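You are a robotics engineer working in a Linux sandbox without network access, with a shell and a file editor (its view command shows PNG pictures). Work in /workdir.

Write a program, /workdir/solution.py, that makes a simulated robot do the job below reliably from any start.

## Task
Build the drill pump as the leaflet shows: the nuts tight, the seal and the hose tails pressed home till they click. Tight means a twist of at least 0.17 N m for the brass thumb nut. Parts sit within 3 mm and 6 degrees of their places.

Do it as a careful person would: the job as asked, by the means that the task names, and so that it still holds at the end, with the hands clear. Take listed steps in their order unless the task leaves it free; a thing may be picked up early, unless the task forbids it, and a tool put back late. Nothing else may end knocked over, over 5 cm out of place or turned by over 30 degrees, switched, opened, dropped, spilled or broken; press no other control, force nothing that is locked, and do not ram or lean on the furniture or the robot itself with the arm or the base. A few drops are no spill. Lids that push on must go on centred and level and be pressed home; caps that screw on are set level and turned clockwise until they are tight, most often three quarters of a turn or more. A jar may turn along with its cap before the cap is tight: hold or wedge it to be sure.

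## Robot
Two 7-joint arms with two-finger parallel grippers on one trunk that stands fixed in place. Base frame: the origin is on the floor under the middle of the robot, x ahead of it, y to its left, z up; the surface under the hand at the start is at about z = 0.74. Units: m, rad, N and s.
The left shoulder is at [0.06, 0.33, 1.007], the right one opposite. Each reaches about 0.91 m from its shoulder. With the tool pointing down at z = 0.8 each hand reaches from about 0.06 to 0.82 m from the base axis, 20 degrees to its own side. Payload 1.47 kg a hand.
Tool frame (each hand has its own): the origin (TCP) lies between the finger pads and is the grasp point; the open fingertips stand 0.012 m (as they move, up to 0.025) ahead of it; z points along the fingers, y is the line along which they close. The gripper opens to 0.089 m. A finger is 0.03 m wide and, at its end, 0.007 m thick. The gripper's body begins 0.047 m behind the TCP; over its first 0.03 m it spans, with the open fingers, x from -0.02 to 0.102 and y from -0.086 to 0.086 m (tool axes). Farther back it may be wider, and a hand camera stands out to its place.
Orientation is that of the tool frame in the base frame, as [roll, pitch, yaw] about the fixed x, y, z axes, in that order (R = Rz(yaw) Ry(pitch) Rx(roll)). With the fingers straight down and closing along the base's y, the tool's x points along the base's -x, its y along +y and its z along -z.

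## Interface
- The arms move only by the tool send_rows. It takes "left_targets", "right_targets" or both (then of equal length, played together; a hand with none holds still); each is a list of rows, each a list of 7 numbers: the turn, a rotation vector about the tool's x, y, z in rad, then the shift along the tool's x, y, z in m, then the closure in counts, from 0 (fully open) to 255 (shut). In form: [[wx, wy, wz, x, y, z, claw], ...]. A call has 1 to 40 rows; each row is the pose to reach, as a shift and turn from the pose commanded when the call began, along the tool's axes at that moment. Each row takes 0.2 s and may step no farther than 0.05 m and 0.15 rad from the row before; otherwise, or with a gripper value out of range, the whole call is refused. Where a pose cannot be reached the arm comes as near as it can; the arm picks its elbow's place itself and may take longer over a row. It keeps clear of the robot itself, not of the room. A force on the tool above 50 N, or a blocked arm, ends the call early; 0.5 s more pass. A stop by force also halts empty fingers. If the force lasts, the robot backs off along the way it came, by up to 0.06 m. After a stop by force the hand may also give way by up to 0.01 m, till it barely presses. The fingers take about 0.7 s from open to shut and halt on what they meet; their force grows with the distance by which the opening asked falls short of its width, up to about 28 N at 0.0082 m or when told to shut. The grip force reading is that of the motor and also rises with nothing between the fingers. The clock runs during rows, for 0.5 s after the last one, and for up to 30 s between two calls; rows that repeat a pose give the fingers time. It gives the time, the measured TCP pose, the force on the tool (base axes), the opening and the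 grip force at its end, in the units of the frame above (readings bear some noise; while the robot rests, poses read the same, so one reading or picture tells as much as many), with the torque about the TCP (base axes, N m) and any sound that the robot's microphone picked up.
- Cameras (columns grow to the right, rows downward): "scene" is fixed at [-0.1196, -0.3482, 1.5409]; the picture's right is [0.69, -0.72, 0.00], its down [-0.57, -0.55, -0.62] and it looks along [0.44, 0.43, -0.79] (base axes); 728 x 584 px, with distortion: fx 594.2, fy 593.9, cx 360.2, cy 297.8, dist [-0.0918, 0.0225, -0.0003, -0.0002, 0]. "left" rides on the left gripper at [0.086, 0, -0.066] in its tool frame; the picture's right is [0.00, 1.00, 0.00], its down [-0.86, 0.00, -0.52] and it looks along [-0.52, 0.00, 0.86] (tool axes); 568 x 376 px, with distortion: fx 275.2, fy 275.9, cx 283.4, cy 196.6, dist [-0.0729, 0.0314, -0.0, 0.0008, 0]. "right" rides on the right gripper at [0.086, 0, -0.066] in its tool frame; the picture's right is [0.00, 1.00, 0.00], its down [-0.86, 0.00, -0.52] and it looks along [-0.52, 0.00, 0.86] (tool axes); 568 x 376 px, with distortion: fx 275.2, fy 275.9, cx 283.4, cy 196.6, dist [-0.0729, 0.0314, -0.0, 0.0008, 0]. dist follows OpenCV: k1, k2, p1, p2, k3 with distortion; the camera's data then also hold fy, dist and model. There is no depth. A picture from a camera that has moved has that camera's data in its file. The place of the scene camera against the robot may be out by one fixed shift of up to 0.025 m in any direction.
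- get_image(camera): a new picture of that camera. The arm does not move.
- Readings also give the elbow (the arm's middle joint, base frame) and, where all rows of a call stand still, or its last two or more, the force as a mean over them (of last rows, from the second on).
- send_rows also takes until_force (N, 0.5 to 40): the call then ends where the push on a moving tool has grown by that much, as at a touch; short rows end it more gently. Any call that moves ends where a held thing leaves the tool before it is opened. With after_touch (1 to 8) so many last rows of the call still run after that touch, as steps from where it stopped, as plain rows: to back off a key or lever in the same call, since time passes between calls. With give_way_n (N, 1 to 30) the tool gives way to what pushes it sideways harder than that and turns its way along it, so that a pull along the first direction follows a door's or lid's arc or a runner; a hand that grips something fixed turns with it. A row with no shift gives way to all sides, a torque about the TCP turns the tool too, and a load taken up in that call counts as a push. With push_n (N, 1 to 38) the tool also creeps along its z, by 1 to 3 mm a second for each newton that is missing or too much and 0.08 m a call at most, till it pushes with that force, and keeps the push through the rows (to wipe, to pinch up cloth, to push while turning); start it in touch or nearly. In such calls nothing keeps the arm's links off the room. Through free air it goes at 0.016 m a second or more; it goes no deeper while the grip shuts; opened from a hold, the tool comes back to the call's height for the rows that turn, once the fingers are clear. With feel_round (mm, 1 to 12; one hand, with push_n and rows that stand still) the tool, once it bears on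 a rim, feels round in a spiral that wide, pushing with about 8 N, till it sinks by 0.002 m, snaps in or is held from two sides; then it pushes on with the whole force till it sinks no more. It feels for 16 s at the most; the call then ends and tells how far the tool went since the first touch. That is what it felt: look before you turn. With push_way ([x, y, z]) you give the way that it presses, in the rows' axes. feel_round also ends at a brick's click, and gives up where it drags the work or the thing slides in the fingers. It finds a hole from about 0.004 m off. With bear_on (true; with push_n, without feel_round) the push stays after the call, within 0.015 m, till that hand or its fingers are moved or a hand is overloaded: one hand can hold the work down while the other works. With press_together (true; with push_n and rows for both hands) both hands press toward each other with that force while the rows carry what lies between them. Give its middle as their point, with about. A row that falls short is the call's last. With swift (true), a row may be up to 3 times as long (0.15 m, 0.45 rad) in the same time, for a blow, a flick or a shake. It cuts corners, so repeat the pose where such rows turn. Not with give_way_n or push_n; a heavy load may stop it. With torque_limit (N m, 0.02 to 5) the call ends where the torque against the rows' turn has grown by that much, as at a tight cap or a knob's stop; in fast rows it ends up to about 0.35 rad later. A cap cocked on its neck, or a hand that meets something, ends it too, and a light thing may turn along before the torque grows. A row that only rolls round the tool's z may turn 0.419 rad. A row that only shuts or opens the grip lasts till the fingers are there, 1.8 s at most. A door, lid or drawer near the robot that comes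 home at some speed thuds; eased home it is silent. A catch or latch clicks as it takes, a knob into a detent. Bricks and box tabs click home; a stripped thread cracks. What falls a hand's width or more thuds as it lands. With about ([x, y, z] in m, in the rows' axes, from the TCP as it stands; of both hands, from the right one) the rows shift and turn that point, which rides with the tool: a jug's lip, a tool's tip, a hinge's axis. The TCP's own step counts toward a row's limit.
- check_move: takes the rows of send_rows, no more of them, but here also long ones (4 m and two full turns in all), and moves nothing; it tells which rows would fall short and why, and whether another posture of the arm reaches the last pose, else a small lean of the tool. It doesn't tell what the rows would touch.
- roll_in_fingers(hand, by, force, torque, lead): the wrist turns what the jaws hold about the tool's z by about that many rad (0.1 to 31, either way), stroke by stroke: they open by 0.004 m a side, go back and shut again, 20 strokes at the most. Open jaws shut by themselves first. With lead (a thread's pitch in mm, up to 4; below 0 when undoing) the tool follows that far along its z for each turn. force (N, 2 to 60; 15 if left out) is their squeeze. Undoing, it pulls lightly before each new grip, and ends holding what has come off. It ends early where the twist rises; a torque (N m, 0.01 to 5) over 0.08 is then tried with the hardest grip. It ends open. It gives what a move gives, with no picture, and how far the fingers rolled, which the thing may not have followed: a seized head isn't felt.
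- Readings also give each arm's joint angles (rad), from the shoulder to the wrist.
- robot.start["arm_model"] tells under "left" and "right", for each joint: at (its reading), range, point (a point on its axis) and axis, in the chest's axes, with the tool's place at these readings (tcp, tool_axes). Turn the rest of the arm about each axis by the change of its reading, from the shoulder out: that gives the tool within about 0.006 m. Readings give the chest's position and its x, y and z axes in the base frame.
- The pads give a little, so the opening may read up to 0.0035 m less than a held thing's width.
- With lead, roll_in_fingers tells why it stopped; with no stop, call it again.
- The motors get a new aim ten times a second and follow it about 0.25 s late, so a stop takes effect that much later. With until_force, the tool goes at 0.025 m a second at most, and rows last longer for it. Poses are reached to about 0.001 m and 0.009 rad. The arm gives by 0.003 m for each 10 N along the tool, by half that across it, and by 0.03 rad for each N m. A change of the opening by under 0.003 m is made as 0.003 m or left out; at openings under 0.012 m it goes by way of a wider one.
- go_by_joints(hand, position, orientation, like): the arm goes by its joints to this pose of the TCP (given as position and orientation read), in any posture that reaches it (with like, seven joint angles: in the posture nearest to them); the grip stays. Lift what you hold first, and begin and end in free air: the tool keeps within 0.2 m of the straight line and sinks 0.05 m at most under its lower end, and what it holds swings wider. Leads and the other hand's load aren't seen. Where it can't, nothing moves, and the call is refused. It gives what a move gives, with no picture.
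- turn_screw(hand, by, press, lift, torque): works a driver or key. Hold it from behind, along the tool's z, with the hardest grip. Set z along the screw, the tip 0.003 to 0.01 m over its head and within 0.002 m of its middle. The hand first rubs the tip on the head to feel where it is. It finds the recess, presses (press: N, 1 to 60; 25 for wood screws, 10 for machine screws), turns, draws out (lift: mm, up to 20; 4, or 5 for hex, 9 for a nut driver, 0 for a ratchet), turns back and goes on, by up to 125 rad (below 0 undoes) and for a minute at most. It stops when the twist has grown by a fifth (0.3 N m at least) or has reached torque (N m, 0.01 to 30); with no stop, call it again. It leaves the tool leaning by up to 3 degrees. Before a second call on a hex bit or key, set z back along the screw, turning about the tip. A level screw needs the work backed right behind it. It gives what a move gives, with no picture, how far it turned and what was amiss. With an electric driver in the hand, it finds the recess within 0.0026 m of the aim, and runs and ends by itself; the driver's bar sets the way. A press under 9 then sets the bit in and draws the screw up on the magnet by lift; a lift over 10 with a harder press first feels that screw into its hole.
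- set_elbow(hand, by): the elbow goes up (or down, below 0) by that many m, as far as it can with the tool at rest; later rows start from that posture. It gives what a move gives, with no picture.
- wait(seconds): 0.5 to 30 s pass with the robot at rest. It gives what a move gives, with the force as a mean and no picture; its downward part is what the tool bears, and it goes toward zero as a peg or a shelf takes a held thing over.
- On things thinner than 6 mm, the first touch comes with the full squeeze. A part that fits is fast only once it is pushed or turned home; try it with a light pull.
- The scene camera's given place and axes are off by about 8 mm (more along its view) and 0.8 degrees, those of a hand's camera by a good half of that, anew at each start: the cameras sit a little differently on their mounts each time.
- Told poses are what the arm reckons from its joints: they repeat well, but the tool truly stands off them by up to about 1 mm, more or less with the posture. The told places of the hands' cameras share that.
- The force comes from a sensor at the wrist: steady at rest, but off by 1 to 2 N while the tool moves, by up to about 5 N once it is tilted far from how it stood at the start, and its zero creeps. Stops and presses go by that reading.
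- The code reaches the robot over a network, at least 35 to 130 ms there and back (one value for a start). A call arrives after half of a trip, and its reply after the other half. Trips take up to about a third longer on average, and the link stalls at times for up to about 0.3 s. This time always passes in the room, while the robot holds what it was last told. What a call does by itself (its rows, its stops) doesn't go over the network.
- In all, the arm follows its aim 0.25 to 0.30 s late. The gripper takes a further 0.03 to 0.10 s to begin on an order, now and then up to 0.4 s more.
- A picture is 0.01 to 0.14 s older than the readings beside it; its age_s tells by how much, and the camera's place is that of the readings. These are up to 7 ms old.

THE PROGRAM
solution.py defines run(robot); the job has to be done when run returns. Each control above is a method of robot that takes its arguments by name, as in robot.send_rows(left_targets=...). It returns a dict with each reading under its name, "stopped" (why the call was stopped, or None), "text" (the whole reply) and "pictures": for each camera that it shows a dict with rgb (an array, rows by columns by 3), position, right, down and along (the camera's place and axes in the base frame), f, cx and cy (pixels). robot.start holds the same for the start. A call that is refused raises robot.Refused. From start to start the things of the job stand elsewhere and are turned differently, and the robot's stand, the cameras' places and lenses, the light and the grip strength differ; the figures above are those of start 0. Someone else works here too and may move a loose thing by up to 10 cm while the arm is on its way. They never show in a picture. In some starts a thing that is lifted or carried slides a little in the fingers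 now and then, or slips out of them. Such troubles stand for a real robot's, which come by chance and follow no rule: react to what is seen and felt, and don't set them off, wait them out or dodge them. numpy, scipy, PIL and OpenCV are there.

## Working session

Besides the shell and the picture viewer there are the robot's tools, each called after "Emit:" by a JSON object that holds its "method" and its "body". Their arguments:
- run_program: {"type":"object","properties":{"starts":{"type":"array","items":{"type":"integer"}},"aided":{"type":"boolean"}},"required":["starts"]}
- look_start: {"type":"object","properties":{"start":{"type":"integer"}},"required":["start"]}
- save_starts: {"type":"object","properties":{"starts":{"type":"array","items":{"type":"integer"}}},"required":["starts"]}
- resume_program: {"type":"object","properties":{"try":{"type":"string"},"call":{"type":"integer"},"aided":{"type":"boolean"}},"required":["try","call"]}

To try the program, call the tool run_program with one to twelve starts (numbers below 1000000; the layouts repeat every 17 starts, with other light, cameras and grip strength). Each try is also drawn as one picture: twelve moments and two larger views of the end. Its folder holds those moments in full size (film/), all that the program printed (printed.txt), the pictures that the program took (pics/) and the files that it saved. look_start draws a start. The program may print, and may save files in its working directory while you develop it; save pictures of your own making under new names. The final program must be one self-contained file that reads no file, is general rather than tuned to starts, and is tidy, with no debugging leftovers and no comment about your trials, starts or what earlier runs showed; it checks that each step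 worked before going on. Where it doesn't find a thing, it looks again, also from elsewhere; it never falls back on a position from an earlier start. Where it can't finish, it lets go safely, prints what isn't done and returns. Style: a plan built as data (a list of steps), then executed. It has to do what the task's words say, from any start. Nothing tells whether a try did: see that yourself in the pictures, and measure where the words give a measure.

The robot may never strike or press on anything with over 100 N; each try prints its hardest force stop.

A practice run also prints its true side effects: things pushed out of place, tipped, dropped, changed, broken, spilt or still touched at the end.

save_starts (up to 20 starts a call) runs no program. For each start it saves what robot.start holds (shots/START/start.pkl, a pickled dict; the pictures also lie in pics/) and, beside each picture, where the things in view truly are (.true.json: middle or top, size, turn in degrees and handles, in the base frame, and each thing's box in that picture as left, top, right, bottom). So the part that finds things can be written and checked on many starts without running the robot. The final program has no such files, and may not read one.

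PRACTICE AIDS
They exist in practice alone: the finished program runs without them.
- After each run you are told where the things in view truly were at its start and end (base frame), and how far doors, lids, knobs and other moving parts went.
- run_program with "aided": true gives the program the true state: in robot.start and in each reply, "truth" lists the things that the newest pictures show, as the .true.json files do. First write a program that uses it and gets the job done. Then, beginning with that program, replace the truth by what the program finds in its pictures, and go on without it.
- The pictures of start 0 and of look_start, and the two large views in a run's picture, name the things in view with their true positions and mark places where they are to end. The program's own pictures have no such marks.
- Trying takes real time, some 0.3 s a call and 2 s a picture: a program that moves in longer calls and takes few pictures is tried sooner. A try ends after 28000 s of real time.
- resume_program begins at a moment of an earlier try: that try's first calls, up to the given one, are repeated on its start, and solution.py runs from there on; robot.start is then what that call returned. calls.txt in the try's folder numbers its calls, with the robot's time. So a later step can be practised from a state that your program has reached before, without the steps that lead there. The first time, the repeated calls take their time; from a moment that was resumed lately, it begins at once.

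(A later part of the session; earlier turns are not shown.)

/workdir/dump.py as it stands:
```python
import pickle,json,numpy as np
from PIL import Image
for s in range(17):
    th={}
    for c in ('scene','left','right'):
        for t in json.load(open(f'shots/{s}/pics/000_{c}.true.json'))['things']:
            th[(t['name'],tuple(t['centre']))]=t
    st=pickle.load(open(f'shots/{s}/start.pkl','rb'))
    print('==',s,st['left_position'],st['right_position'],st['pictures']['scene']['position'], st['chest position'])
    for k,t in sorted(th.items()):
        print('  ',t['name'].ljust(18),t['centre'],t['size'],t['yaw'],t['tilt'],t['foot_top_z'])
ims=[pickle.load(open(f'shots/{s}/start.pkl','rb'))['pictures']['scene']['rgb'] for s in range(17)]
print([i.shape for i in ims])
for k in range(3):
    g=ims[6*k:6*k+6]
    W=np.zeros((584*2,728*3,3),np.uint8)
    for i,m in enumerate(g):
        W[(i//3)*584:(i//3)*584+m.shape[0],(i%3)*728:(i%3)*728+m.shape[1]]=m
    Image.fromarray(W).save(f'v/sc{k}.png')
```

```bash
cd /workdir; sed -i "s/print('  ',t\['name'\].*/print('  ',t['name'].ljust(18),*[v for a,v in t.items() if a not in ('name','box')]) if 1 else 0/; s/tuple(t\['centre'\])/tuple(t.get('centre',[0]))/" dump.py; python3 dump.py
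```

```text
== 0 [0.439, 0.1461, 1.044] [0.4286, -0.1754, 1.0776] [-0.1196 -0.3482  1.5409] [-0.0001, 0.0001, 1.0069]
   brass thumb nut    [0.209, -0.246, 0.751] [0.024, 0.023, 0.018] 98.0 90 [0.735, 0.768]
   brass thumb nut    [0.54, -0.031, 0.761] [0.024, 0.023, 0.018] 85.0 0 [0.752, 0.77]
   brass thumb nut    [0.581, 0.014, 0.751] [0.024, 0.023, 0.018] 97.0 90 [0.74, 0.763]
   chalk reel         [0.495, -0.366, 0.794] [0.078, 0.048, 0.03] -78.0 0 [0.779, 0.809]
   hose tail          [0.298, -0.172, 0.764] [0.025, 0.025, 0.05] -110.0 90 [0.752, 0.777]
   hose tail          [0.541, -0.075, 0.764] [0.025, 0.025, 0.05] 17.0 90 [0.752, 0.777]
   pump body          [0.426, 0.02, 0.784] [0.19, 0.118, 0.064] -90.0 0 [0.752, 0.816]
   pump cover         [0.541, 0.209, 0.763] [0.101, 0.099, 0.022] 65.0 0 [0.752, 0.774]
   pump gasket        [0.477, -0.185, 0.763] [0.101, 0.099, 0.003] -90.0 0 [0.762, 0.765]
   pump parts board   [0.39, 0.02, 0.753] [0.58, 0.33, 0.026] -90.0 0 [0.74, 0.766]
   pump rotor         [0.277, -0.025, 0.791] [0.056, 0.056, 0.079] 117.0 0 [0.752, 0.831]
   pump vane          [0.29, 0.135, 0.764] [0.018, 0.005, 0.024] 0.0 0 [0.752, 0.776]
   pump vane          [0.29, 0.18, 0.764] [0.018, 0.005, 0.024] 0.0 0 [0.752, 0.776]
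   pump vane          [0.29, 0.225, 0.764] [0.018, 0.005, 0.024] 0.0 0 [0.752, 0.776]
   pump vane          [0.29, 0.27, 0.764] [0.018, 0.005, 0.024] 0.0 0 [0.752, 0.776]
   shaft seal         [0.554, 0.09, 0.758] [0.035, 0.033, 0.013] 69.0 0 [0.752, 0.765]
== 1 [0.4391, 0.3104, 1.0029] [0.4583, -0.0649, 1.0245] [0.14   0.1894 1.7097] [-0.0001, 0.0001, 1.0068]
   blue work t-shirt  [0.549, 0.507, 0.79] [[0.446, 0.412, 0.759], [0.644, 0.426, 0.749], [0.667, 0.553, 0.753], [0.462, 0.593, 0.811]] 0.885 [[0.506, 0.408, 0.746], [0.524, 0.44, 0.745], [0.589, 0.41, 0.774], [0.574, 0.41, 0.748]] 0.12 [0.57, 0.566, 0.822]
   brass thumb nut    [0.31, -0.157, 0.751] [0.024, 0.023, 0.018] 87.0 90 [0.736, 0.766]
   brass thumb nut    [0.406, -0.169, 0.761] [0.024, 0.023, 0.018] -110.0 0 [0.752, 0.77]
   brass thumb nut    [0.67, -0.054, 0.751] [0.024, 0.023, 0.018] 92.0 90 [0.735, 0.768]
   hose tail          [0.304, -0.085, 0.752] [0.025, 0.025, 0.05] -144.0 90 [0.738, 0.767]
   hose tail          [0.334, -0.13, 0.764] [0.025, 0.025, 0.05] -76.0 102 [0.744, 0.784]
   pump body          [0.526, 0.07, 0.784] [0.19, 0.118, 0.064] -90.0 0 [0.752, 0.816]
   pump cover         [0.625, 0.253, 0.763] [0.101, 0.099, 0.022] -88.0 0 [0.752, 0.774]
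   pump gasket        [0.577, -0.135, 0.763] [0.101, 0.099, 0.003] -90.0 0 [0.762, 0.765]
   pump parts board   [0.49, 0.07, 0.753] [0.58, 0.33, 0.026] -90.0 0 [0.74, 0.766]
   pump rotor         [0.302, 0.107, 0.779] [0.056, 0.056, 0.079] 17.0 17 [0.731, 0.827]
   pump vane          [0.39, 0.185, 0.764] [0.018, 0.005, 0.024] 0.0 0 [0.752, 0.776]
   pump vane          [0.39, 0.23, 0.764] [0.018, 0.005, 0.024] 0.0 0 [0.752, 0.776]
   pump vane          [0.39, 0.275, 0.764] [0.018, 0.005, 0.024] 0.0 0 [0.752, 0.776]
   pump vane          [0.39, 0.32, 0.764] [0.018, 0.005, 0.024] 0.0 0 [0.752, 0.776]
   shaft seal         [0.664, 0.147, 0.754] [0.035, 0.033, 0.013] -168.0 31 [0.738, 0.77]
== 2 [0.4544, 0.4023, 1.0238] [0.4618, -0.0194, 1.096] [0.1887 0.1849 1.7648] [-0.0, 0.0001, 1.007]
   blue work t-shirt  [0.449, 0.506, 0.79] [[0.346, 0.411, 0.759], [0.544, 0.426, 0.749], [0.567, 0.552, 0.753], [0.362, 0.593, 0.811]] 0.885 [[0.406, 0.408, 0.746], [0.425, 0.44, 0.745], [0.489, 0.41, 0.774], [0.474, 0.41, 0.748]] 0.12 [0.47, 0.565, 0.822]
   brass thumb nut    [0.208, -0.137, 0.751] [0.024, 0.023, 0.018] -91.0 90 [0.735, 0.768]
   brass thumb nut    [0.247, 0.01, 0.761] [0.024, 0.023, 0.018] -37.0 0 [0.752, 0.77]
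   brass thumb nut    [0.252, 0.135, 0.761] [0.024, 0.023, 0.018] -30.0 0 [0.752, 0.77]
   grey laundry tub   [0.455, 0.51, 0.782] [0.23, 0.3, 0.085] -90.0 0 [0.74, 0.825]
   hose tail          [0.321, -0.192, 0.764] [0.025, 0.025, 0.05] 75.0 90 [0.752, 0.777]
   hose tail          [0.408, -0.055, 0.764] [0.025, 0.025, 0.05] -99.0 90 [0.752, 0.777]
   pump body          [0.426, 0.07, 0.784] [0.19, 0.118, 0.064] -90.0 0 [0.752, 0.816]
   pump cover         [0.507, 0.231, 0.763] [0.101, 0.099, 0.022] -94.0 0 [0.752, 0.774]
   pump gasket        [0.477, -0.135, 0.763] [0.101, 0.099, 0.003] -90.0 0 [0.762, 0.765]
   pump rotor         [0.439, 0.344, 0.791] [0.056, 0.056, 0.079] 119.0 0 [0.752, 0.831]
   pump vane          [0.29, 0.185, 0.764] [0.018, 0.005, 0.024] 0.0 0 [0.752, 0.776]
   pump vane          [0.29, 0.23, 0.764] [0.018, 0.005, 0.024] 0.0 0 [0.752, 0.776]
   pump vane          [0.29, 0.275, 0.764] [0.018, 0.005, 0.024] 0.0 0 [0.752, 0.776]
   pump vane          [0.29, 0.32, 0.764] [0.018, 0.005, 0.024] 0.0 0 [0.752, 0.776]
   shaft seal         [0.338, 0.334, 0.758] [0.035, 0.033, 0.013] -77.0 0 [0.752, 0.765]
== 3 [0.4525, 0.0972, 1.0523] [0.4125, -0.209, 1.0687] [ 0.2472 -0.1874  2.1255] [-0.0002, 0.0001, 1.0071]
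   brass thumb nut    [0.327, -0.305, 0.761] [0.024, 0.023, 0.018] -3.0 0 [0.752, 0.77]
   brass thumb nut    [0.327, -0.24, 0.761] [0.024, 0.023, 0.018] -120.0 0 [0.752, 0.77]
   brass thumb nut    [0.613, -0.05, 0.761] [0.024, 0.023, 0.018] 114.0 0 [0.752, 0.77]
   earplug box        [0.475, -0.465, 0.791] [0.05, 0.036, 0.024] -98.0 0 [0.779, 0.803]
   hose tail          [0.388, -0.085, 0.765] [0.025, 0.025, 0.05] -22.0 90 [0.747, 0.782]
   hose tail          [0.717, -0.243, 0.752] [0.025, 0.025, 0.05] 14.0 102 [0.734, 0.77]
   pump body          [0.526, -0.08, 0.784] [0.19, 0.118, 0.064] -90.0 0 [0.752, 0.816]
   pump cover         [0.632, 0.129, 0.763] [0.101, 0.099, 0.022] 130.0 0 [0.752, 0.774]
   pump gasket        [0.577, -0.285, 0.763] [0.101, 0.099, 0.003] -90.0 0 [0.762, 0.765]
   pump parts board   [0.49, -0.08, 0.753] [0.58, 0.33, 0.026] -90.0 0 [0.74, 0.766]
   pump rotor         [0.332, 0.133, 0.791] [0.056, 0.056, 0.079] 8.0 0 [0.752, 0.831]
   pump vane          [0.39, 0.035, 0.764] [0.018, 0.005, 0.024] 0.0 0 [0.752, 0.776]
   pump vane          [0.39, 0.08, 0.764] [0.018, 0.005, 0.024] 0.0 0 [0.752, 0.776]
   pump vane          [0.39, 0.125, 0.764] [0.018, 0.005, 0.024] 0.0 0 [0.752, 0.776]
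   pump vane          [0.39, 0.17, 0.764] [0.018, 0.005, 0.024] 0.0 0 [0.752, 0.776]
   shaft seal         [0.449, 0.202, 0.758] [0.035, 0.033, 0.013] -30.0 0 [0.752, 0.765]
== 4 [0.5281, 0.3469, 1.0387] [0.3816, -0.0862, 1.0701] [0.2788 0.0456 1.8004] [-0.0, 0.0, 1.0068]
   blue work t-shirt  [0.449, 0.506, 0.79] [[0.346, 0.411, 0.759], [0.544, 0.426, 0.749], [0.567, 0.552, 0.753], [0.362, 0.593, 0.811]] 0.885 [[0.406, 0.408, 0.746], [0.425, 0.44, 0.745], [0.489, 0.41, 0.774], [0.474, 0.41, 0.748]] 0.12 [0.47, 0.565, 0.822]
   brass thumb nut    [0.209, -0.157, 0.751] [0.024, 0.023, 0.018] 89.0 90 [0.735, 0.768]
   brass thumb nut    [0.295, 0.089, 0.761] [0.024, 0.023, 0.018] 75.0 0 [0.752, 0.77]
   brass thumb nut    [0.554, -0.032, 0.761] [0.024, 0.023, 0.018] 151.0 0 [0.752, 0.77]
   grey laundry tub   [0.455, 0.51, 0.782] [0.23, 0.3, 0.085] -90.0 0 [0.74, 0.825]
   hose tail          [0.321, -0.039, 0.764] [0.025, 0.025, 0.05] 87.0 90 [0.752, 0.777]
   hose tail          [0.385, -0.108, 0.764] [0.025, 0.025, 0.05] 36.0 90 [0.752, 0.777]
   pump body          [0.426, 0.07, 0.784] [0.19, 0.118, 0.064] -90.0 0 [0.752, 0.816]
   pump cover         [0.512, 0.269, 0.763] [0.101, 0.099, 0.022] -105.0 0 [0.752, 0.774]
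   pump gasket        [0.477, -0.135, 0.763] [0.101, 0.099, 0.003] -90.0 0 [0.762, 0.765]
   pump rotor         [0.532, 0.072, 0.791] [0.056, 0.056, 0.079] -107.0 0 [0.752, 0.831]
   pump vane          [0.29, 0.185, 0.764] [0.018, 0.005, 0.024] 0.0 0 [0.752, 0.776]
   pump vane          [0.29, 0.23, 0.764] [0.018, 0.005, 0.024] 0.0 0 [0.752, 0.776]
   pump vane          [0.29, 0.275, 0.764] [0.018, 0.005, 0.024] 0.0 0 [0.752, 0.776]
   pump vane          [0.29, 0.32, 0.764] [0.018, 0.005, 0.024] 0.0 0 [0.752, 0.776]
   shaft seal         [0.356, 0.354, 0.758] [0.035, 0.033, 0.013] -142.0 0 [0.752, 0.765]
== 5 [0.3792, 0.2646, 1.0657] [0.4559, -0.0806, 1.0499] [0.2268 0.154  1.7408] [-0.0001, 0.0001, 1.0071]
   blue work t-shirt  [0.449, 0.407, 0.79] [[0.346, 0.312, 0.759], [0.544, 0.326, 0.749], [0.567, 0.453, 0.753], [0.362, 0.493, 0.811]] 0.885 [[0.406, 0.308, 0.746], [0.424, 0.34, 0.745], [0.489, 0.31, 0.774], [0.474, 0.31, 0.748]] 0.12 [0.47, 0.466, 0.822]
   brass thumb nut    [0.272, 0.015, 0.761] [0.024, 0.023, 0.018] -105.0 0 [0.752, 0.77]
   brass thumb nut    [0.278, -0.029, 0.761] [0.024, 0.023, 0.018] -62.0 0 [0.752, 0.77]
   brass thumb nut    [0.549, -0.076, 0.761] [0.024, 0.023, 0.018] -44.0 0 [0.752, 0.77]
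   hose tail          [0.28, -0.14, 0.764] [0.025, 0.025, 0.05] 47.0 90 [0.752, 0.777]
   hose tail          [0.546, -0.136, 0.764] [0.025, 0.025, 0.05] 117.0 90 [0.752, 0.777]
   pump body          [0.426, -0.03, 0.784] [0.19, 0.118, 0.064] -90.0 0 [0.752, 0.816]
   pump cover         [0.541, 0.2, 0.763] [0.101, 0.099, 0.022] -123.0 0 [0.752, 0.774]
   pump gasket        [0.477, -0.235, 0.763] [0.101, 0.099, 0.003] -90.0 0 [0.762, 0.765]
   pump parts board   [0.39, -0.03, 0.753] [0.58, 0.33, 0.026] -90.0 0 [0.74, 0.766]
   pump rotor         [0.37, 0.167, 0.791] [0.056, 0.056, 0.079] -170.0 18 [0.743, 0.839]
   pump vane          [0.29, 0.085, 0.764] [0.018, 0.005, 0.024] 0.0 0 [0.752, 0.776]
   pump vane          [0.29, 0.13, 0.764] [0.018, 0.005, 0.024] 0.0 0 [0.752, 0.776]
   pump vane          [0.29, 0.175, 0.764] [0.018, 0.005, 0.024] 0.0 0 [0.752, 0.776]
   pump vane          [0.29, 0.22, 0.764] [0.018, 0.005, 0.024] 0.0 0 [0.752, 0.776]
   shaft seal         [0.531, 0.022, 0.758] [0.035, 0.033, 0.013] 141.0 0 [0.752, 0.765]
== 6 [0.4314, 0.2627, 1.0111] [0.4567, -0.0683, 0.9995] [0.1004 0.0156 1.7271] [0.0, 0.0, 1.0069]
   blue work t-shirt  [0.549, 0.457, 0.79] [[0.446, 0.362, 0.759], [0.644, 0.376, 0.749], [0.667, 0.503, 0.753], [0.462, 0.543, 0.811]] 0.885 [[0.506, 0.358, 0.746], [0.524, 0.39, 0.745], [0.589, 0.36, 0.774], [0.574, 0.36, 0.748]] 0.12 [0.57, 0.516, 0.822]
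   brass thumb nut    [0.348, -0.22, 0.761] [0.024, 0.023, 0.018] -90.0 0 [0.752, 0.77]
   brass thumb nut    [0.384, -0.006, 0.761] [0.024, 0.023, 0.018] 31.0 0 [0.752, 0.77]
   brass thumb nut    [0.651, -0.025, 0.761] [0.024, 0.023, 0.018] 55.0 0 [0.752, 0.77]
   hose tail          [0.358, -0.068, 0.764] [0.025, 0.025, 0.05] -116.0 90 [0.752, 0.777]
   hose tail          [0.419, -0.076, 0.764] [0.025, 0.025, 0.05] 1.0 90 [0.752, 0.777]
   pump body          [0.526, 0.02, 0.784] [0.19, 0.118, 0.064] -90.0 0 [0.752, 0.816]
   pump cover         [0.595, 0.262, 0.763] [0.101, 0.099, 0.022] 143.0 0 [0.752, 0.774]
   pump gasket        [0.577, -0.185, 0.763] [0.101, 0.099, 0.003] -90.0 0 [0.762, 0.765]
   pump parts board   [0.49, 0.02, 0.753] [0.58, 0.33, 0.026] -90.0 0 [0.74, 0.766]
   pump rotor         [0.328, 0.183, 0.791] [0.056, 0.056, 0.079] 9.0 0 [0.752, 0.831]
   pump vane          [0.39, 0.135, 0.764] [0.018, 0.005, 0.024] 0.0 0 [0.752, 0.776]
   pump vane          [0.39, 0.18, 0.764] [0.018, 0.005, 0.024] 0.0 0 [0.752, 0.776]
   pump vane          [0.39, 0.225, 0.764] [0.018, 0.005, 0.024] 0.0 0 [0.752, 0.776]
   pump vane          [0.39, 0.27, 0.764] [0.018, 0.005, 0.024] 0.0 0 [0.752, 0.776]
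   shaft seal         [0.466, 0.295, 0.758] [0.035, 0.033, 0.013] 163.0 0 [0.752, 0.765]
== 7 [0.4097, 0.2153, 1.0536] [0.443, -0.1336, 1.0238] [0.0451 0.018  2.0673] [0.0001, -0.0001, 1.007]
   brass thumb nut    [0.281, -0.173, 0.761] [0.024, 0.023, 0.018] -2.0 0 [0.752, 0.77]
   brass thumb nut    [0.339, -0.17, 0.761] [0.024, 0.023, 0.018] 37.0 0 [0.752, 0.77]
   brass thumb nut    [0.359, 0.1, 0.761] [0.024, 0.023, 0.018] -112.0 0 [0.752, 0.77]
   earplug box        [0.425, -0.365, 0.791] [0.05, 0.036, 0.024] -98.0 0 [0.779, 0.803]
   hose tail          [0.28, -0.064, 0.764] [0.025, 0.025, 0.05] 99.0 90 [0.752, 0.777]
   hose tail          [0.312, 0.027, 0.764] [0.025, 0.025, 0.05] -80.0 90 [0.752, 0.777]
   pump body          [0.476, 0.02, 0.784] [0.19, 0.118, 0.064] -90.0 0 [0.752, 0.816]
   pump cover         [0.59, 0.199, 0.763] [0.101, 0.099, 0.022] 125.0 0 [0.752, 0.774]
   pump gasket        [0.527, -0.185, 0.763] [0.101, 0.099, 0.003] -90.0 0 [0.762, 0.765]
   pump parts board   [0.44, 0.02, 0.753] [0.58, 0.33, 0.026] -90.0 0 [0.74, 0.766]
   pump rotor         [0.284, 0.138, 0.791] [0.056, 0.056, 0.079] 89.0 0 [0.752, 0.831]
   pump vane          [0.34, 0.135, 0.764] [0.018, 0.005, 0.024] 0.0 0 [0.752, 0.776]
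   pump vane          [0.34, 0.18, 0.764] [0.018, 0.005, 0.024] 0.0 0 [0.752, 0.776]
   pump vane          [0.34, 0.225, 0.764] [0.018, 0.005, 0.024] 0.0 0 [0.752, 0.776]
   pump vane          [0.34, 0.27, 0.764] [0.018, 0.005, 0.024] 0.0 0 [0.752, 0.776]
   shaft seal         [0.284, 0.308, 0.755] [0.035, 0.033, 0.013] 22.0 34 [0.739, 0.772]
== 8 [0.3613, 0.1519, 1.0826] [0.4351, -0.1584, 1.0026] [ 0.3839 -0.2924  1.7384] [-0.0002, -0.0001, 1.0069]
   brass thumb nut    [0.34, -0.229, 0.761] [0.024, 0.023, 0.018] -151.0 0 [0.752, 0.77]
   brass thumb nut    [0.428, -0.238, 0.761] [0.024, 0.023, 0.018] 20.0 0 [0.752, 0.77]
   brass thumb nut    [0.635, 0.0, 0.761] [0.024, 0.023, 0.018] -8.0 0 [0.752, 0.77]
   earplug box        [0.475, -0.365, 0.791] [0.05, 0.036, 0.024] -98.0 0 [0.779, 0.803]
   hose tail          [0.369, 0.051, 0.765] [0.025, 0.025, 0.05] -91.0 90 [0.75, 0.779]
   hose tail          [0.703, -0.188, 0.752] [0.025, 0.025, 0.05] 133.0 102 [0.73, 0.774]
   pump body          [0.526, 0.02, 0.784] [0.19, 0.118, 0.064] -90.0 0 [0.752, 0.816]
   pump cover         [0.588, 0.263, 0.763] [0.101, 0.099, 0.022] 33.0 0 [0.752, 0.774]
   pump gasket        [0.577, -0.185, 0.763] [0.101, 0.099, 0.003] -90.0 0 [0.762, 0.765]
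   pump parts board   [0.49, 0.02, 0.753] [0.58, 0.33, 0.026] -90.0 0 [0.74, 0.766]
   pump rotor         [0.336, -0.012, 0.791] [0.056, 0.056, 0.079] 114.0 0 [0.752, 0.831]
   pump vane          [0.39, 0.135, 0.764] [0.018, 0.005, 0.024] 0.0 0 [0.752, 0.776]
   pump vane          [0.39, 0.18, 0.764] [0.018, 0.005, 0.024] 0.0 0 [0.752, 0.776]
   pump vane          [0.39, 0.225, 0.764] [0.018, 0.005, 0.024] 0.0 0 [0.752, 0.776]
   pump vane          [0.39, 0.27, 0.764] [0.018, 0.005, 0.024] 0.0 0 [0.752, 0.776]
   shaft seal         [0.627, 0.084, 0.758] [0.035, 0.033, 0.013] -20.0 0 [0.752, 0.765]
== 9 [0.4424, 0.1351, 1.0626] [0.4035, -0.2259, 1.0533] [ 0.0752 -0.0329  1.6801] [-0.0001, 0.0, 1.007]
   blue work t-shirt  [0.449, 0.357, 0.79] [[0.346, 0.262, 0.759], [0.544, 0.276, 0.749], [0.567, 0.403, 0.753], [0.362, 0.443, 0.811]] 0.885 [[0.406, 0.258, 0.746], [0.424, 0.29, 0.745], [0.489, 0.26, 0.774], [0.474, 0.26, 0.748]] 0.12 [0.47, 0.416, 0.822]
   brass thumb nut    [0.21, -0.254, 0.751] [0.024, 0.023, 0.018] 95.0 90 [0.736, 0.766]
   brass thumb nut    [0.52, -0.074, 0.761] [0.024, 0.023, 0.018] 4.0 0 [0.752, 0.77]
   brass thumb nut    [0.526, -0.181, 0.761] [0.024, 0.023, 0.018] 51.0 0 [0.752, 0.77]
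   hose tail          [0.292, -0.255, 0.765] [0.025, 0.025, 0.05] -23.0 90 [0.748, 0.781]
   hose tail          [0.3, -0.141, 0.765] [0.025, 0.025, 0.05] -72.0 90 [0.747, 0.782]
   pump body          [0.426, -0.08, 0.784] [0.19, 0.118, 0.064] -90.0 0 [0.752, 0.816]
   pump cover         [0.499, 0.113, 0.763] [0.101, 0.099, 0.022] 78.0 0 [0.752, 0.774]
   pump gasket        [0.477, -0.285, 0.763] [0.101, 0.099, 0.003] -90.0 0 [0.762, 0.765]
   pump parts board   [0.39, -0.08, 0.753] [0.58, 0.33, 0.026] -90.0 0 [0.74, 0.766]
   pump rotor         [0.345, 0.131, 0.791] [0.056, 0.056, 0.079] 165.0 17 [0.742, 0.84]
   pump vane          [0.29, 0.035, 0.764] [0.018, 0.005, 0.024] 0.0 0 [0.752, 0.776]
   pump vane          [0.29, 0.08, 0.764] [0.018, 0.005, 0.024] 0.0 0 [0.752, 0.776]
   pump vane          [0.29, 0.125, 0.764] [0.018, 0.005, 0.024] 0.0 0 [0.752, 0.776]
   pump vane          [0.29, 0.17, 0.764] [0.018, 0.005, 0.024] 0.0 0 [0.752, 0.776]
   shaft seal         [0.284, -0.034, 0.758] [0.035, 0.033, 0.013] -137.0 0 [0.752, 0.765]
== 10 [0.4414, 0.1391, 1.0415] [0.3595, -0.1554, 1.0919] [0.1697 0.1395 2.0674] [-0.0001, -0.0, 1.0071]
   blue work t-shirt  [0.499, 0.406, 0.79] [[0.396, 0.311, 0.759], [0.594, 0.326, 0.749], [0.617, 0.452, 0.753], [0.412, 0.493, 0.811]] 0.885 [[0.456, 0.308, 0.746], [0.475, 0.34, 0.745], [0.539, 0.31, 0.774], [0.524, 0.31, 0.748]] 0.12 [0.52, 0.465, 0.822]
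   brass thumb nut    [0.259, -0.259, 0.751] [0.024, 0.023, 0.018] 89.0 90 [0.735, 0.768]
   brass thumb nut    [0.351, -0.222, 0.761] [0.024, 0.023, 0.018] -118.0 0 [0.752, 0.77]
   brass thumb nut    [0.597, 0.051, 0.761] [0.024, 0.023, 0.018] -153.0 0 [0.752, 0.77]
   hose tail          [0.341, 0.011, 0.764] [0.025, 0.025, 0.05] -9.0 90 [0.752, 0.777]
   hose tail          [0.6, -0.106, 0.764] [0.025, 0.025, 0.05] -111.0 90 [0.752, 0.777]
   pump body          [0.476, -0.03, 0.784] [0.19, 0.118, 0.064] -90.0 0 [0.752, 0.816]
   pump cover         [0.598, 0.203, 0.763] [0.101, 0.099, 0.022] 12.0 0 [0.752, 0.774]
   pump gasket        [0.527, -0.235, 0.763] [0.101, 0.099, 0.003] -90.0 0 [0.762, 0.765]
   pump parts board   [0.44, -0.03, 0.753] [0.58, 0.33, 0.026] -90.0 0 [0.74, 0.766]
   pump rotor         [0.315, -0.066, 0.791] [0.056, 0.056, 0.079] -96.0 0 [0.752, 0.831]
   pump vane          [0.34, 0.085, 0.764] [0.018, 0.005, 0.024] 0.0 0 [0.752, 0.776]
   pump vane          [0.34, 0.13, 0.764] [0.018, 0.005, 0.024] 0.0 0 [0.752, 0.776]
   pump vane          [0.34, 0.175, 0.764] [0.018, 0.005, 0.024] 0.0 0 [0.752, 0.776]
   pump vane          [0.34, 0.22, 0.764] [0.018, 0.005, 0.024] 0.0 0 [0.752, 0.776]
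   shaft seal         [0.276, 0.065, 0.758] [0.035, 0.033, 0.013] -177.0 0 [0.752, 0.765]
== 11 [0.4233, 0.1877, 1.0239] [0.4294, -0.1736, 1.0383] [ 0.1942 -0.3005  1.9991] [0.0002, -0.0003, 1.0068]
   brass thumb nut    [0.413, -0.025, 0.761] [0.024, 0.023, 0.018] -21.0 0 [0.752, 0.77]
   brass thumb nut    [0.449, -0.198, 0.761] [0.024, 0.023, 0.018] 37.0 0 [0.752, 0.77]
   brass thumb nut    [0.521, -0.241, 0.761] [0.024, 0.023, 0.018] 175.0 0 [0.752, 0.77]
   earplug box        [0.525, -0.365, 0.791] [0.05, 0.036, 0.024] -98.0 0 [0.779, 0.803]
   hose tail          [0.349, -0.186, 0.752] [0.025, 0.025, 0.05] 177.0 102 [0.73, 0.774]
   hose tail          [0.432, 0.044, 0.764] [0.025, 0.025, 0.05] 98.0 90 [0.752, 0.777]
   pump body          [0.576, 0.02, 0.784] [0.19, 0.118, 0.064] -90.0 0 [0.752, 0.816]
   pump cover         [0.665, 0.229, 0.763] [0.101, 0.099, 0.022] 158.0 0 [0.752, 0.774]
   pump gasket        [0.627, -0.185, 0.763] [0.101, 0.099, 0.003] -90.0 0 [0.762, 0.765]
   pump parts board   [0.54, 0.02, 0.753] [0.58, 0.33, 0.026] -90.0 0 [0.74, 0.766]
   pump rotor         [0.525, 0.17, 0.796] [0.056, 0.056, 0.079] -90.0 0 [0.757, 0.836]
   pump vane          [0.44, 0.135, 0.764] [0.018, 0.005, 0.024] 0.0 0 [0.752, 0.776]
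   pump vane          [0.44, 0.18, 0.764] [0.018, 0.005, 0.024] 0.0 0 [0.752, 0.776]
   pump vane          [0.44, 0.225, 0.764] [0.018, 0.005, 0.024] 0.0 0 [0.752, 0.776]
   pump vane          [0.44, 0.27, 0.764] [0.018, 0.005, 0.024] 0.0 0 [0.752, 0.776]
   shaft seal         [0.367, 0.223, 0.755] [0.035, 0.033, 0.013] -121.0 33 [0.736, 0.773]
== 12 [0.3631, 0.1466, 1.0839] [0.4413, -0.1405, 1.027] [ 0.2455 -0.7029  1.3286] [0.0002, -0.0002, 1.007]
   brass thumb nut    [0.328, -0.194, 0.761] [0.024, 0.023, 0.018] -122.0 0 [0.752, 0.77]
   brass thumb nut    [0.362, -0.085, 0.761] [0.024, 0.023, 0.018] -45.0 0 [0.752, 0.77]
   brass thumb nut    [0.387, -0.147, 0.761] [0.024, 0.023, 0.018] 178.0 0 [0.752, 0.77]
   earplug box        [0.475, -0.415, 0.791] [0.05, 0.036, 0.024] -98.0 0 [0.779, 0.803]
   hose tail          [0.308, -0.297, 0.754] [0.025, 0.025, 0.05] -149.0 107 [0.732, 0.776]
   hose tail          [0.395, -0.23, 0.764] [0.025, 0.025, 0.05] -154.0 102 [0.744, 0.784]
   pump body          [0.526, -0.03, 0.784] [0.19, 0.118, 0.064] -90.0 0 [0.752, 0.816]
   pump cover         [0.654, 0.187, 0.764] [0.101, 0.099, 0.022] 110.0 14 [0.737, 0.79]
   pump gasket        [0.577, -0.235, 0.763] [0.101, 0.099, 0.003] -90.0 0 [0.762, 0.765]
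   pump parts board   [0.49, -0.03, 0.753] [0.58, 0.33, 0.026] -90.0 0 [0.74, 0.766]
   pump rotor         [0.471, 0.209, 0.791] [0.056, 0.056, 0.079] 71.0 0 [0.752, 0.831]
   pump vane          [0.39, 0.085, 0.764] [0.018, 0.005, 0.024] 0.0 0 [0.752, 0.776]
   pump vane          [0.39, 0.13, 0.764] [0.018, 0.005, 0.024] 0.0 0 [0.752, 0.776]
   pump vane          [0.39, 0.175, 0.764] [0.018, 0.005, 0.024] 0.0 0 [0.752, 0.776]
   pump vane          [0.39, 0.22, 0.764] [0.018, 0.005, 0.024] 0.0 0 [0.752, 0.776]
   shaft seal         [0.411, 0.043, 0.758] [0.035, 0.033, 0.013] -5.0 0 [0.752, 0.765]
== 13 [0.4023, 0.2282, 1.0718] [0.4602, -0.0505, 1.0355] [ 0.086  -0.086   2.0096] [-0.0001, 0.0, 1.0072]
   brass thumb nut    [0.365, 0.121, 0.761] [0.024, 0.023, 0.018] 143.0 0 [0.752, 0.77]
   brass thumb nut    [0.396, -0.063, 0.761] [0.024, 0.023, 0.018] 5.0 0 [0.752, 0.77]
   brass thumb nut    [0.416, 0.035, 0.761] [0.024, 0.023, 0.018] -60.0 0 [0.752, 0.77]
   earplug box        [0.475, -0.315, 0.791] [0.05, 0.036, 0.024] -98.0 0 [0.779, 0.803]
   hose tail          [0.358, 0.073, 0.764] [0.025, 0.025, 0.05] 43.0 90 [0.752, 0.777]
   hose tail          [0.491, -0.13, 0.764] [0.025, 0.025, 0.05] 53.0 90 [0.752, 0.777]
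   pump body          [0.526, 0.07, 0.784] [0.19, 0.118, 0.064] -90.0 0 [0.752, 0.816]
   pump cover         [0.658, 0.179, 0.763] [0.101, 0.099, 0.022] 171.0 12 [0.739, 0.786]
   pump gasket        [0.577, -0.135, 0.763] [0.101, 0.099, 0.003] -90.0 0 [0.762, 0.765]
   pump parts board   [0.49, 0.07, 0.753] [0.58, 0.33, 0.026] -90.0 0 [0.74, 0.766]
   pump rotor         [0.544, 0.237, 0.791] [0.056, 0.056, 0.079] 136.0 0 [0.752, 0.831]
   pump vane          [0.39, 0.185, 0.764] [0.018, 0.005, 0.024] 0.0 0 [0.752, 0.776]
   pump vane          [0.39, 0.23, 0.764] [0.018, 0.005, 0.024] 0.0 0 [0.752, 0.776]
   pump vane          [0.39, 0.275, 0.764] [0.018, 0.005, 0.024] 0.0 0 [0.752, 0.776]
   pump vane          [0.39, 0.32, 0.764] [0.018, 0.005, 0.024] 0.0 0 [0.752, 0.776]
   shaft seal         [0.328, 0.272, 0.758] [0.035, 0.033, 0.013] 93.0 0 [0.752, 0.765]
== 14 [0.3651, 0.2847, 1.0885] [0.4621, -0.0203, 1.0858] [0.3021 0.1375 1.7202] [0.0, 0.0002, 1.0068]
   blue work t-shirt  [0.499, 0.506, 0.79] [[0.396, 0.411, 0.759], [0.594, 0.426, 0.749], [0.617, 0.552, 0.753], [0.412, 0.593, 0.811]] 0.885 [[0.456, 0.408, 0.746], [0.475, 0.44, 0.745], [0.539, 0.41, 0.774], [0.524, 0.41, 0.748]] 0.12 [0.52, 0.565, 0.822]
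   brass thumb nut    [0.279, -0.029, 0.761] [0.024, 0.023, 0.018] 3.0 0 [0.752, 0.77]
   brass thumb nut    [0.289, 0.067, 0.761] [0.024, 0.023, 0.018] -161.0 0 [0.752, 0.77]
   brass thumb nut    [0.352, 0.04, 0.761] [0.024, 0.023, 0.018] 118.0 0 [0.752, 0.77]
   hose tail          [0.313, -0.174, 0.764] [0.025, 0.025, 0.05] 146.0 90 [0.752, 0.777]
   hose tail          [0.579, 0.073, 0.764] [0.025, 0.025, 0.05] 113.0 90 [0.752, 0.777]
   pump body          [0.476, 0.07, 0.784] [0.19, 0.118, 0.064] -90.0 0 [0.752, 0.816]
   pump cover         [0.572, 0.32, 0.763] [0.101, 0.099, 0.022] -169.0 0 [0.752, 0.774]
   pump gasket        [0.527, -0.135, 0.763] [0.101, 0.099, 0.003] -90.0 0 [0.762, 0.765]
   pump parts board   [0.44, 0.07, 0.753] [0.58, 0.33, 0.026] -90.0 0 [0.74, 0.766]
   pump rotor         [0.425, 0.22, 0.796] [0.056, 0.056, 0.079] -90.0 0 [0.757, 0.836]
   pump vane          [0.34, 0.185, 0.764] [0.018, 0.005, 0.024] 0.0 0 [0.752, 0.776]
   pump vane          [0.34, 0.23, 0.764] [0.018, 0.005, 0.024] 0.0 0 [0.752, 0.776]
   pump vane          [0.34, 0.275, 0.764] [0.018, 0.005, 0.024] 0.0 0 [0.752, 0.776]
   pump vane          [0.34, 0.32, 0.764] [0.018, 0.005, 0.024] 0.0 0 [0.752, 0.776]
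   shaft seal         [0.28, 0.232, 0.758] [0.035, 0.033, 0.013] -165.0 0 [0.752, 0.765]
== 15 [0.3676, 0.1338, 1.0825] [0.4065, -0.2214, 1.0559] [ 0.1138 -0.2636  2.0621] [0.0001, -0.0, 1.0071]
   brass thumb nut    [0.228, -0.18, 0.761] [0.024, 0.023, 0.018] -63.0 0 [0.752, 0.77]
   brass thumb nut    [0.255, -0.051, 0.761] [0.024, 0.023, 0.018] 151.0 0 [0.752, 0.77]
   brass thumb nut    [0.53, 0.006, 0.761] [0.024, 0.023, 0.018] 7.0 0 [0.752, 0.77]
   chalk reel         [0.495, -0.416, 0.794] [0.078, 0.048, 0.03] -78.0 0 [0.779, 0.809]
   earplug box        [0.375, -0.415, 0.791] [0.05, 0.036, 0.024] -98.0 0 [0.779, 0.803]
   hose tail          [0.316, -0.029, 0.764] [0.025, 0.025, 0.05] 65.0 90 [0.752, 0.777]
   hose tail          [0.528, -0.043, 0.764] [0.025, 0.025, 0.05] 35.0 90 [0.752, 0.777]
   pump body          [0.426, -0.03, 0.784] [0.19, 0.118, 0.064] -90.0 0 [0.752, 0.816]
   pump cover         [0.506, 0.145, 0.763] [0.101, 0.099, 0.022] 76.0 0 [0.752, 0.774]
   pump gasket        [0.477, -0.235, 0.763] [0.101, 0.099, 0.003] -90.0 0 [0.762, 0.765]
   pump rotor         [0.581, -0.131, 0.782] [0.056, 0.056, 0.079] 13.0 39 [0.731, 0.833]
   pump vane          [0.29, 0.085, 0.764] [0.018, 0.005, 0.024] 0.0 0 [0.752, 0.776]
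   pump vane          [0.29, 0.13, 0.764] [0.018, 0.005, 0.024] 0.0 0 [0.752, 0.776]
   pump vane          [0.29, 0.175, 0.764] [0.018, 0.005, 0.024] 0.0 0 [0.752, 0.776]
   pump vane          [0.29, 0.22, 0.764] [0.018, 0.005, 0.024] 0.0 0 [0.752, 0.776]
   shaft seal         [0.387, 0.245, 0.758] [0.035, 0.033, 0.013] 100.0 0 [0.752, 0.765]
== 16 [0.3868, 0.2545, 1.1069] [0.4387, -0.1486, 1.0701] [0.4067 0.2214 1.7562] [0.0, 0.0001, 1.007]
   brass thumb nut    [0.381, -0.048, 0.761] [0.024, 0.023, 0.018] 14.0 0 [0.752, 0.77]
   brass thumb nut    [0.444, -0.053, 0.761] [0.024, 0.023, 0.018] 85.0 0 [0.752, 0.77]
   brass thumb nut    [0.694, -0.08, 0.761] [0.024, 0.023, 0.018] -40.0 0 [0.752, 0.77]
   earplug box        [0.525, -0.415, 0.791] [0.05, 0.036, 0.024] -98.0 0 [0.779, 0.803]
   hose tail          [0.481, -0.16, 0.764] [0.025, 0.025, 0.05] 47.0 90 [0.752, 0.777]
   hose tail          [0.68, 0.001, 0.764] [0.025, 0.025, 0.05] -28.0 90 [0.752, 0.777]
   pump body          [0.576, -0.03, 0.784] [0.19, 0.118, 0.064] -90.0 0 [0.752, 0.816]
   pump cover         [0.656, 0.178, 0.763] [0.101, 0.099, 0.022] -136.0 0 [0.752, 0.774]
   pump gasket        [0.627, -0.235, 0.763] [0.101, 0.099, 0.003] -90.0 0 [0.762, 0.765]
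   pump parts board   [0.54, -0.03, 0.753] [0.58, 0.33, 0.026] -90.0 0 [0.74, 0.766]
   pump rotor         [0.431, 0.023, 0.791] [0.056, 0.056, 0.079] -152.0 0 [0.752, 0.831]
   pump vane          [0.44, 0.085, 0.764] [0.018, 0.005, 0.024] 0.0 0 [0.752, 0.776]
   pump vane          [0.44, 0.13, 0.764] [0.018, 0.005, 0.024] 0.0 0 [0.752, 0.776]
   pump vane          [0.44, 0.175, 0.764] [0.018, 0.005, 0.024] 0.0 0 [0.752, 0.776]
   pump vane          [0.44, 0.22, 0.764] [0.018, 0.005, 0.024] 0.0 0 [0.752, 0.776]
   shaft seal         [0.684, 0.062, 0.758] [0.035, 0.033, 0.013] 117.0 0 [0.752, 0.765]
[(584, 728, 3), (584, 728, 3), (584, 728, 3), (584, 728, 3), (584, 728, 3), (584, 728, 3), (584, 728, 3), (584, 728, 3), (584, 728, 3), (584, 728, 3), (584, 728, 3), (584, 728, 3), (584, 728, 3), (584, 728, 3), (584, 728, 3), (584, 728, 3), (584, 728, 3)]
```

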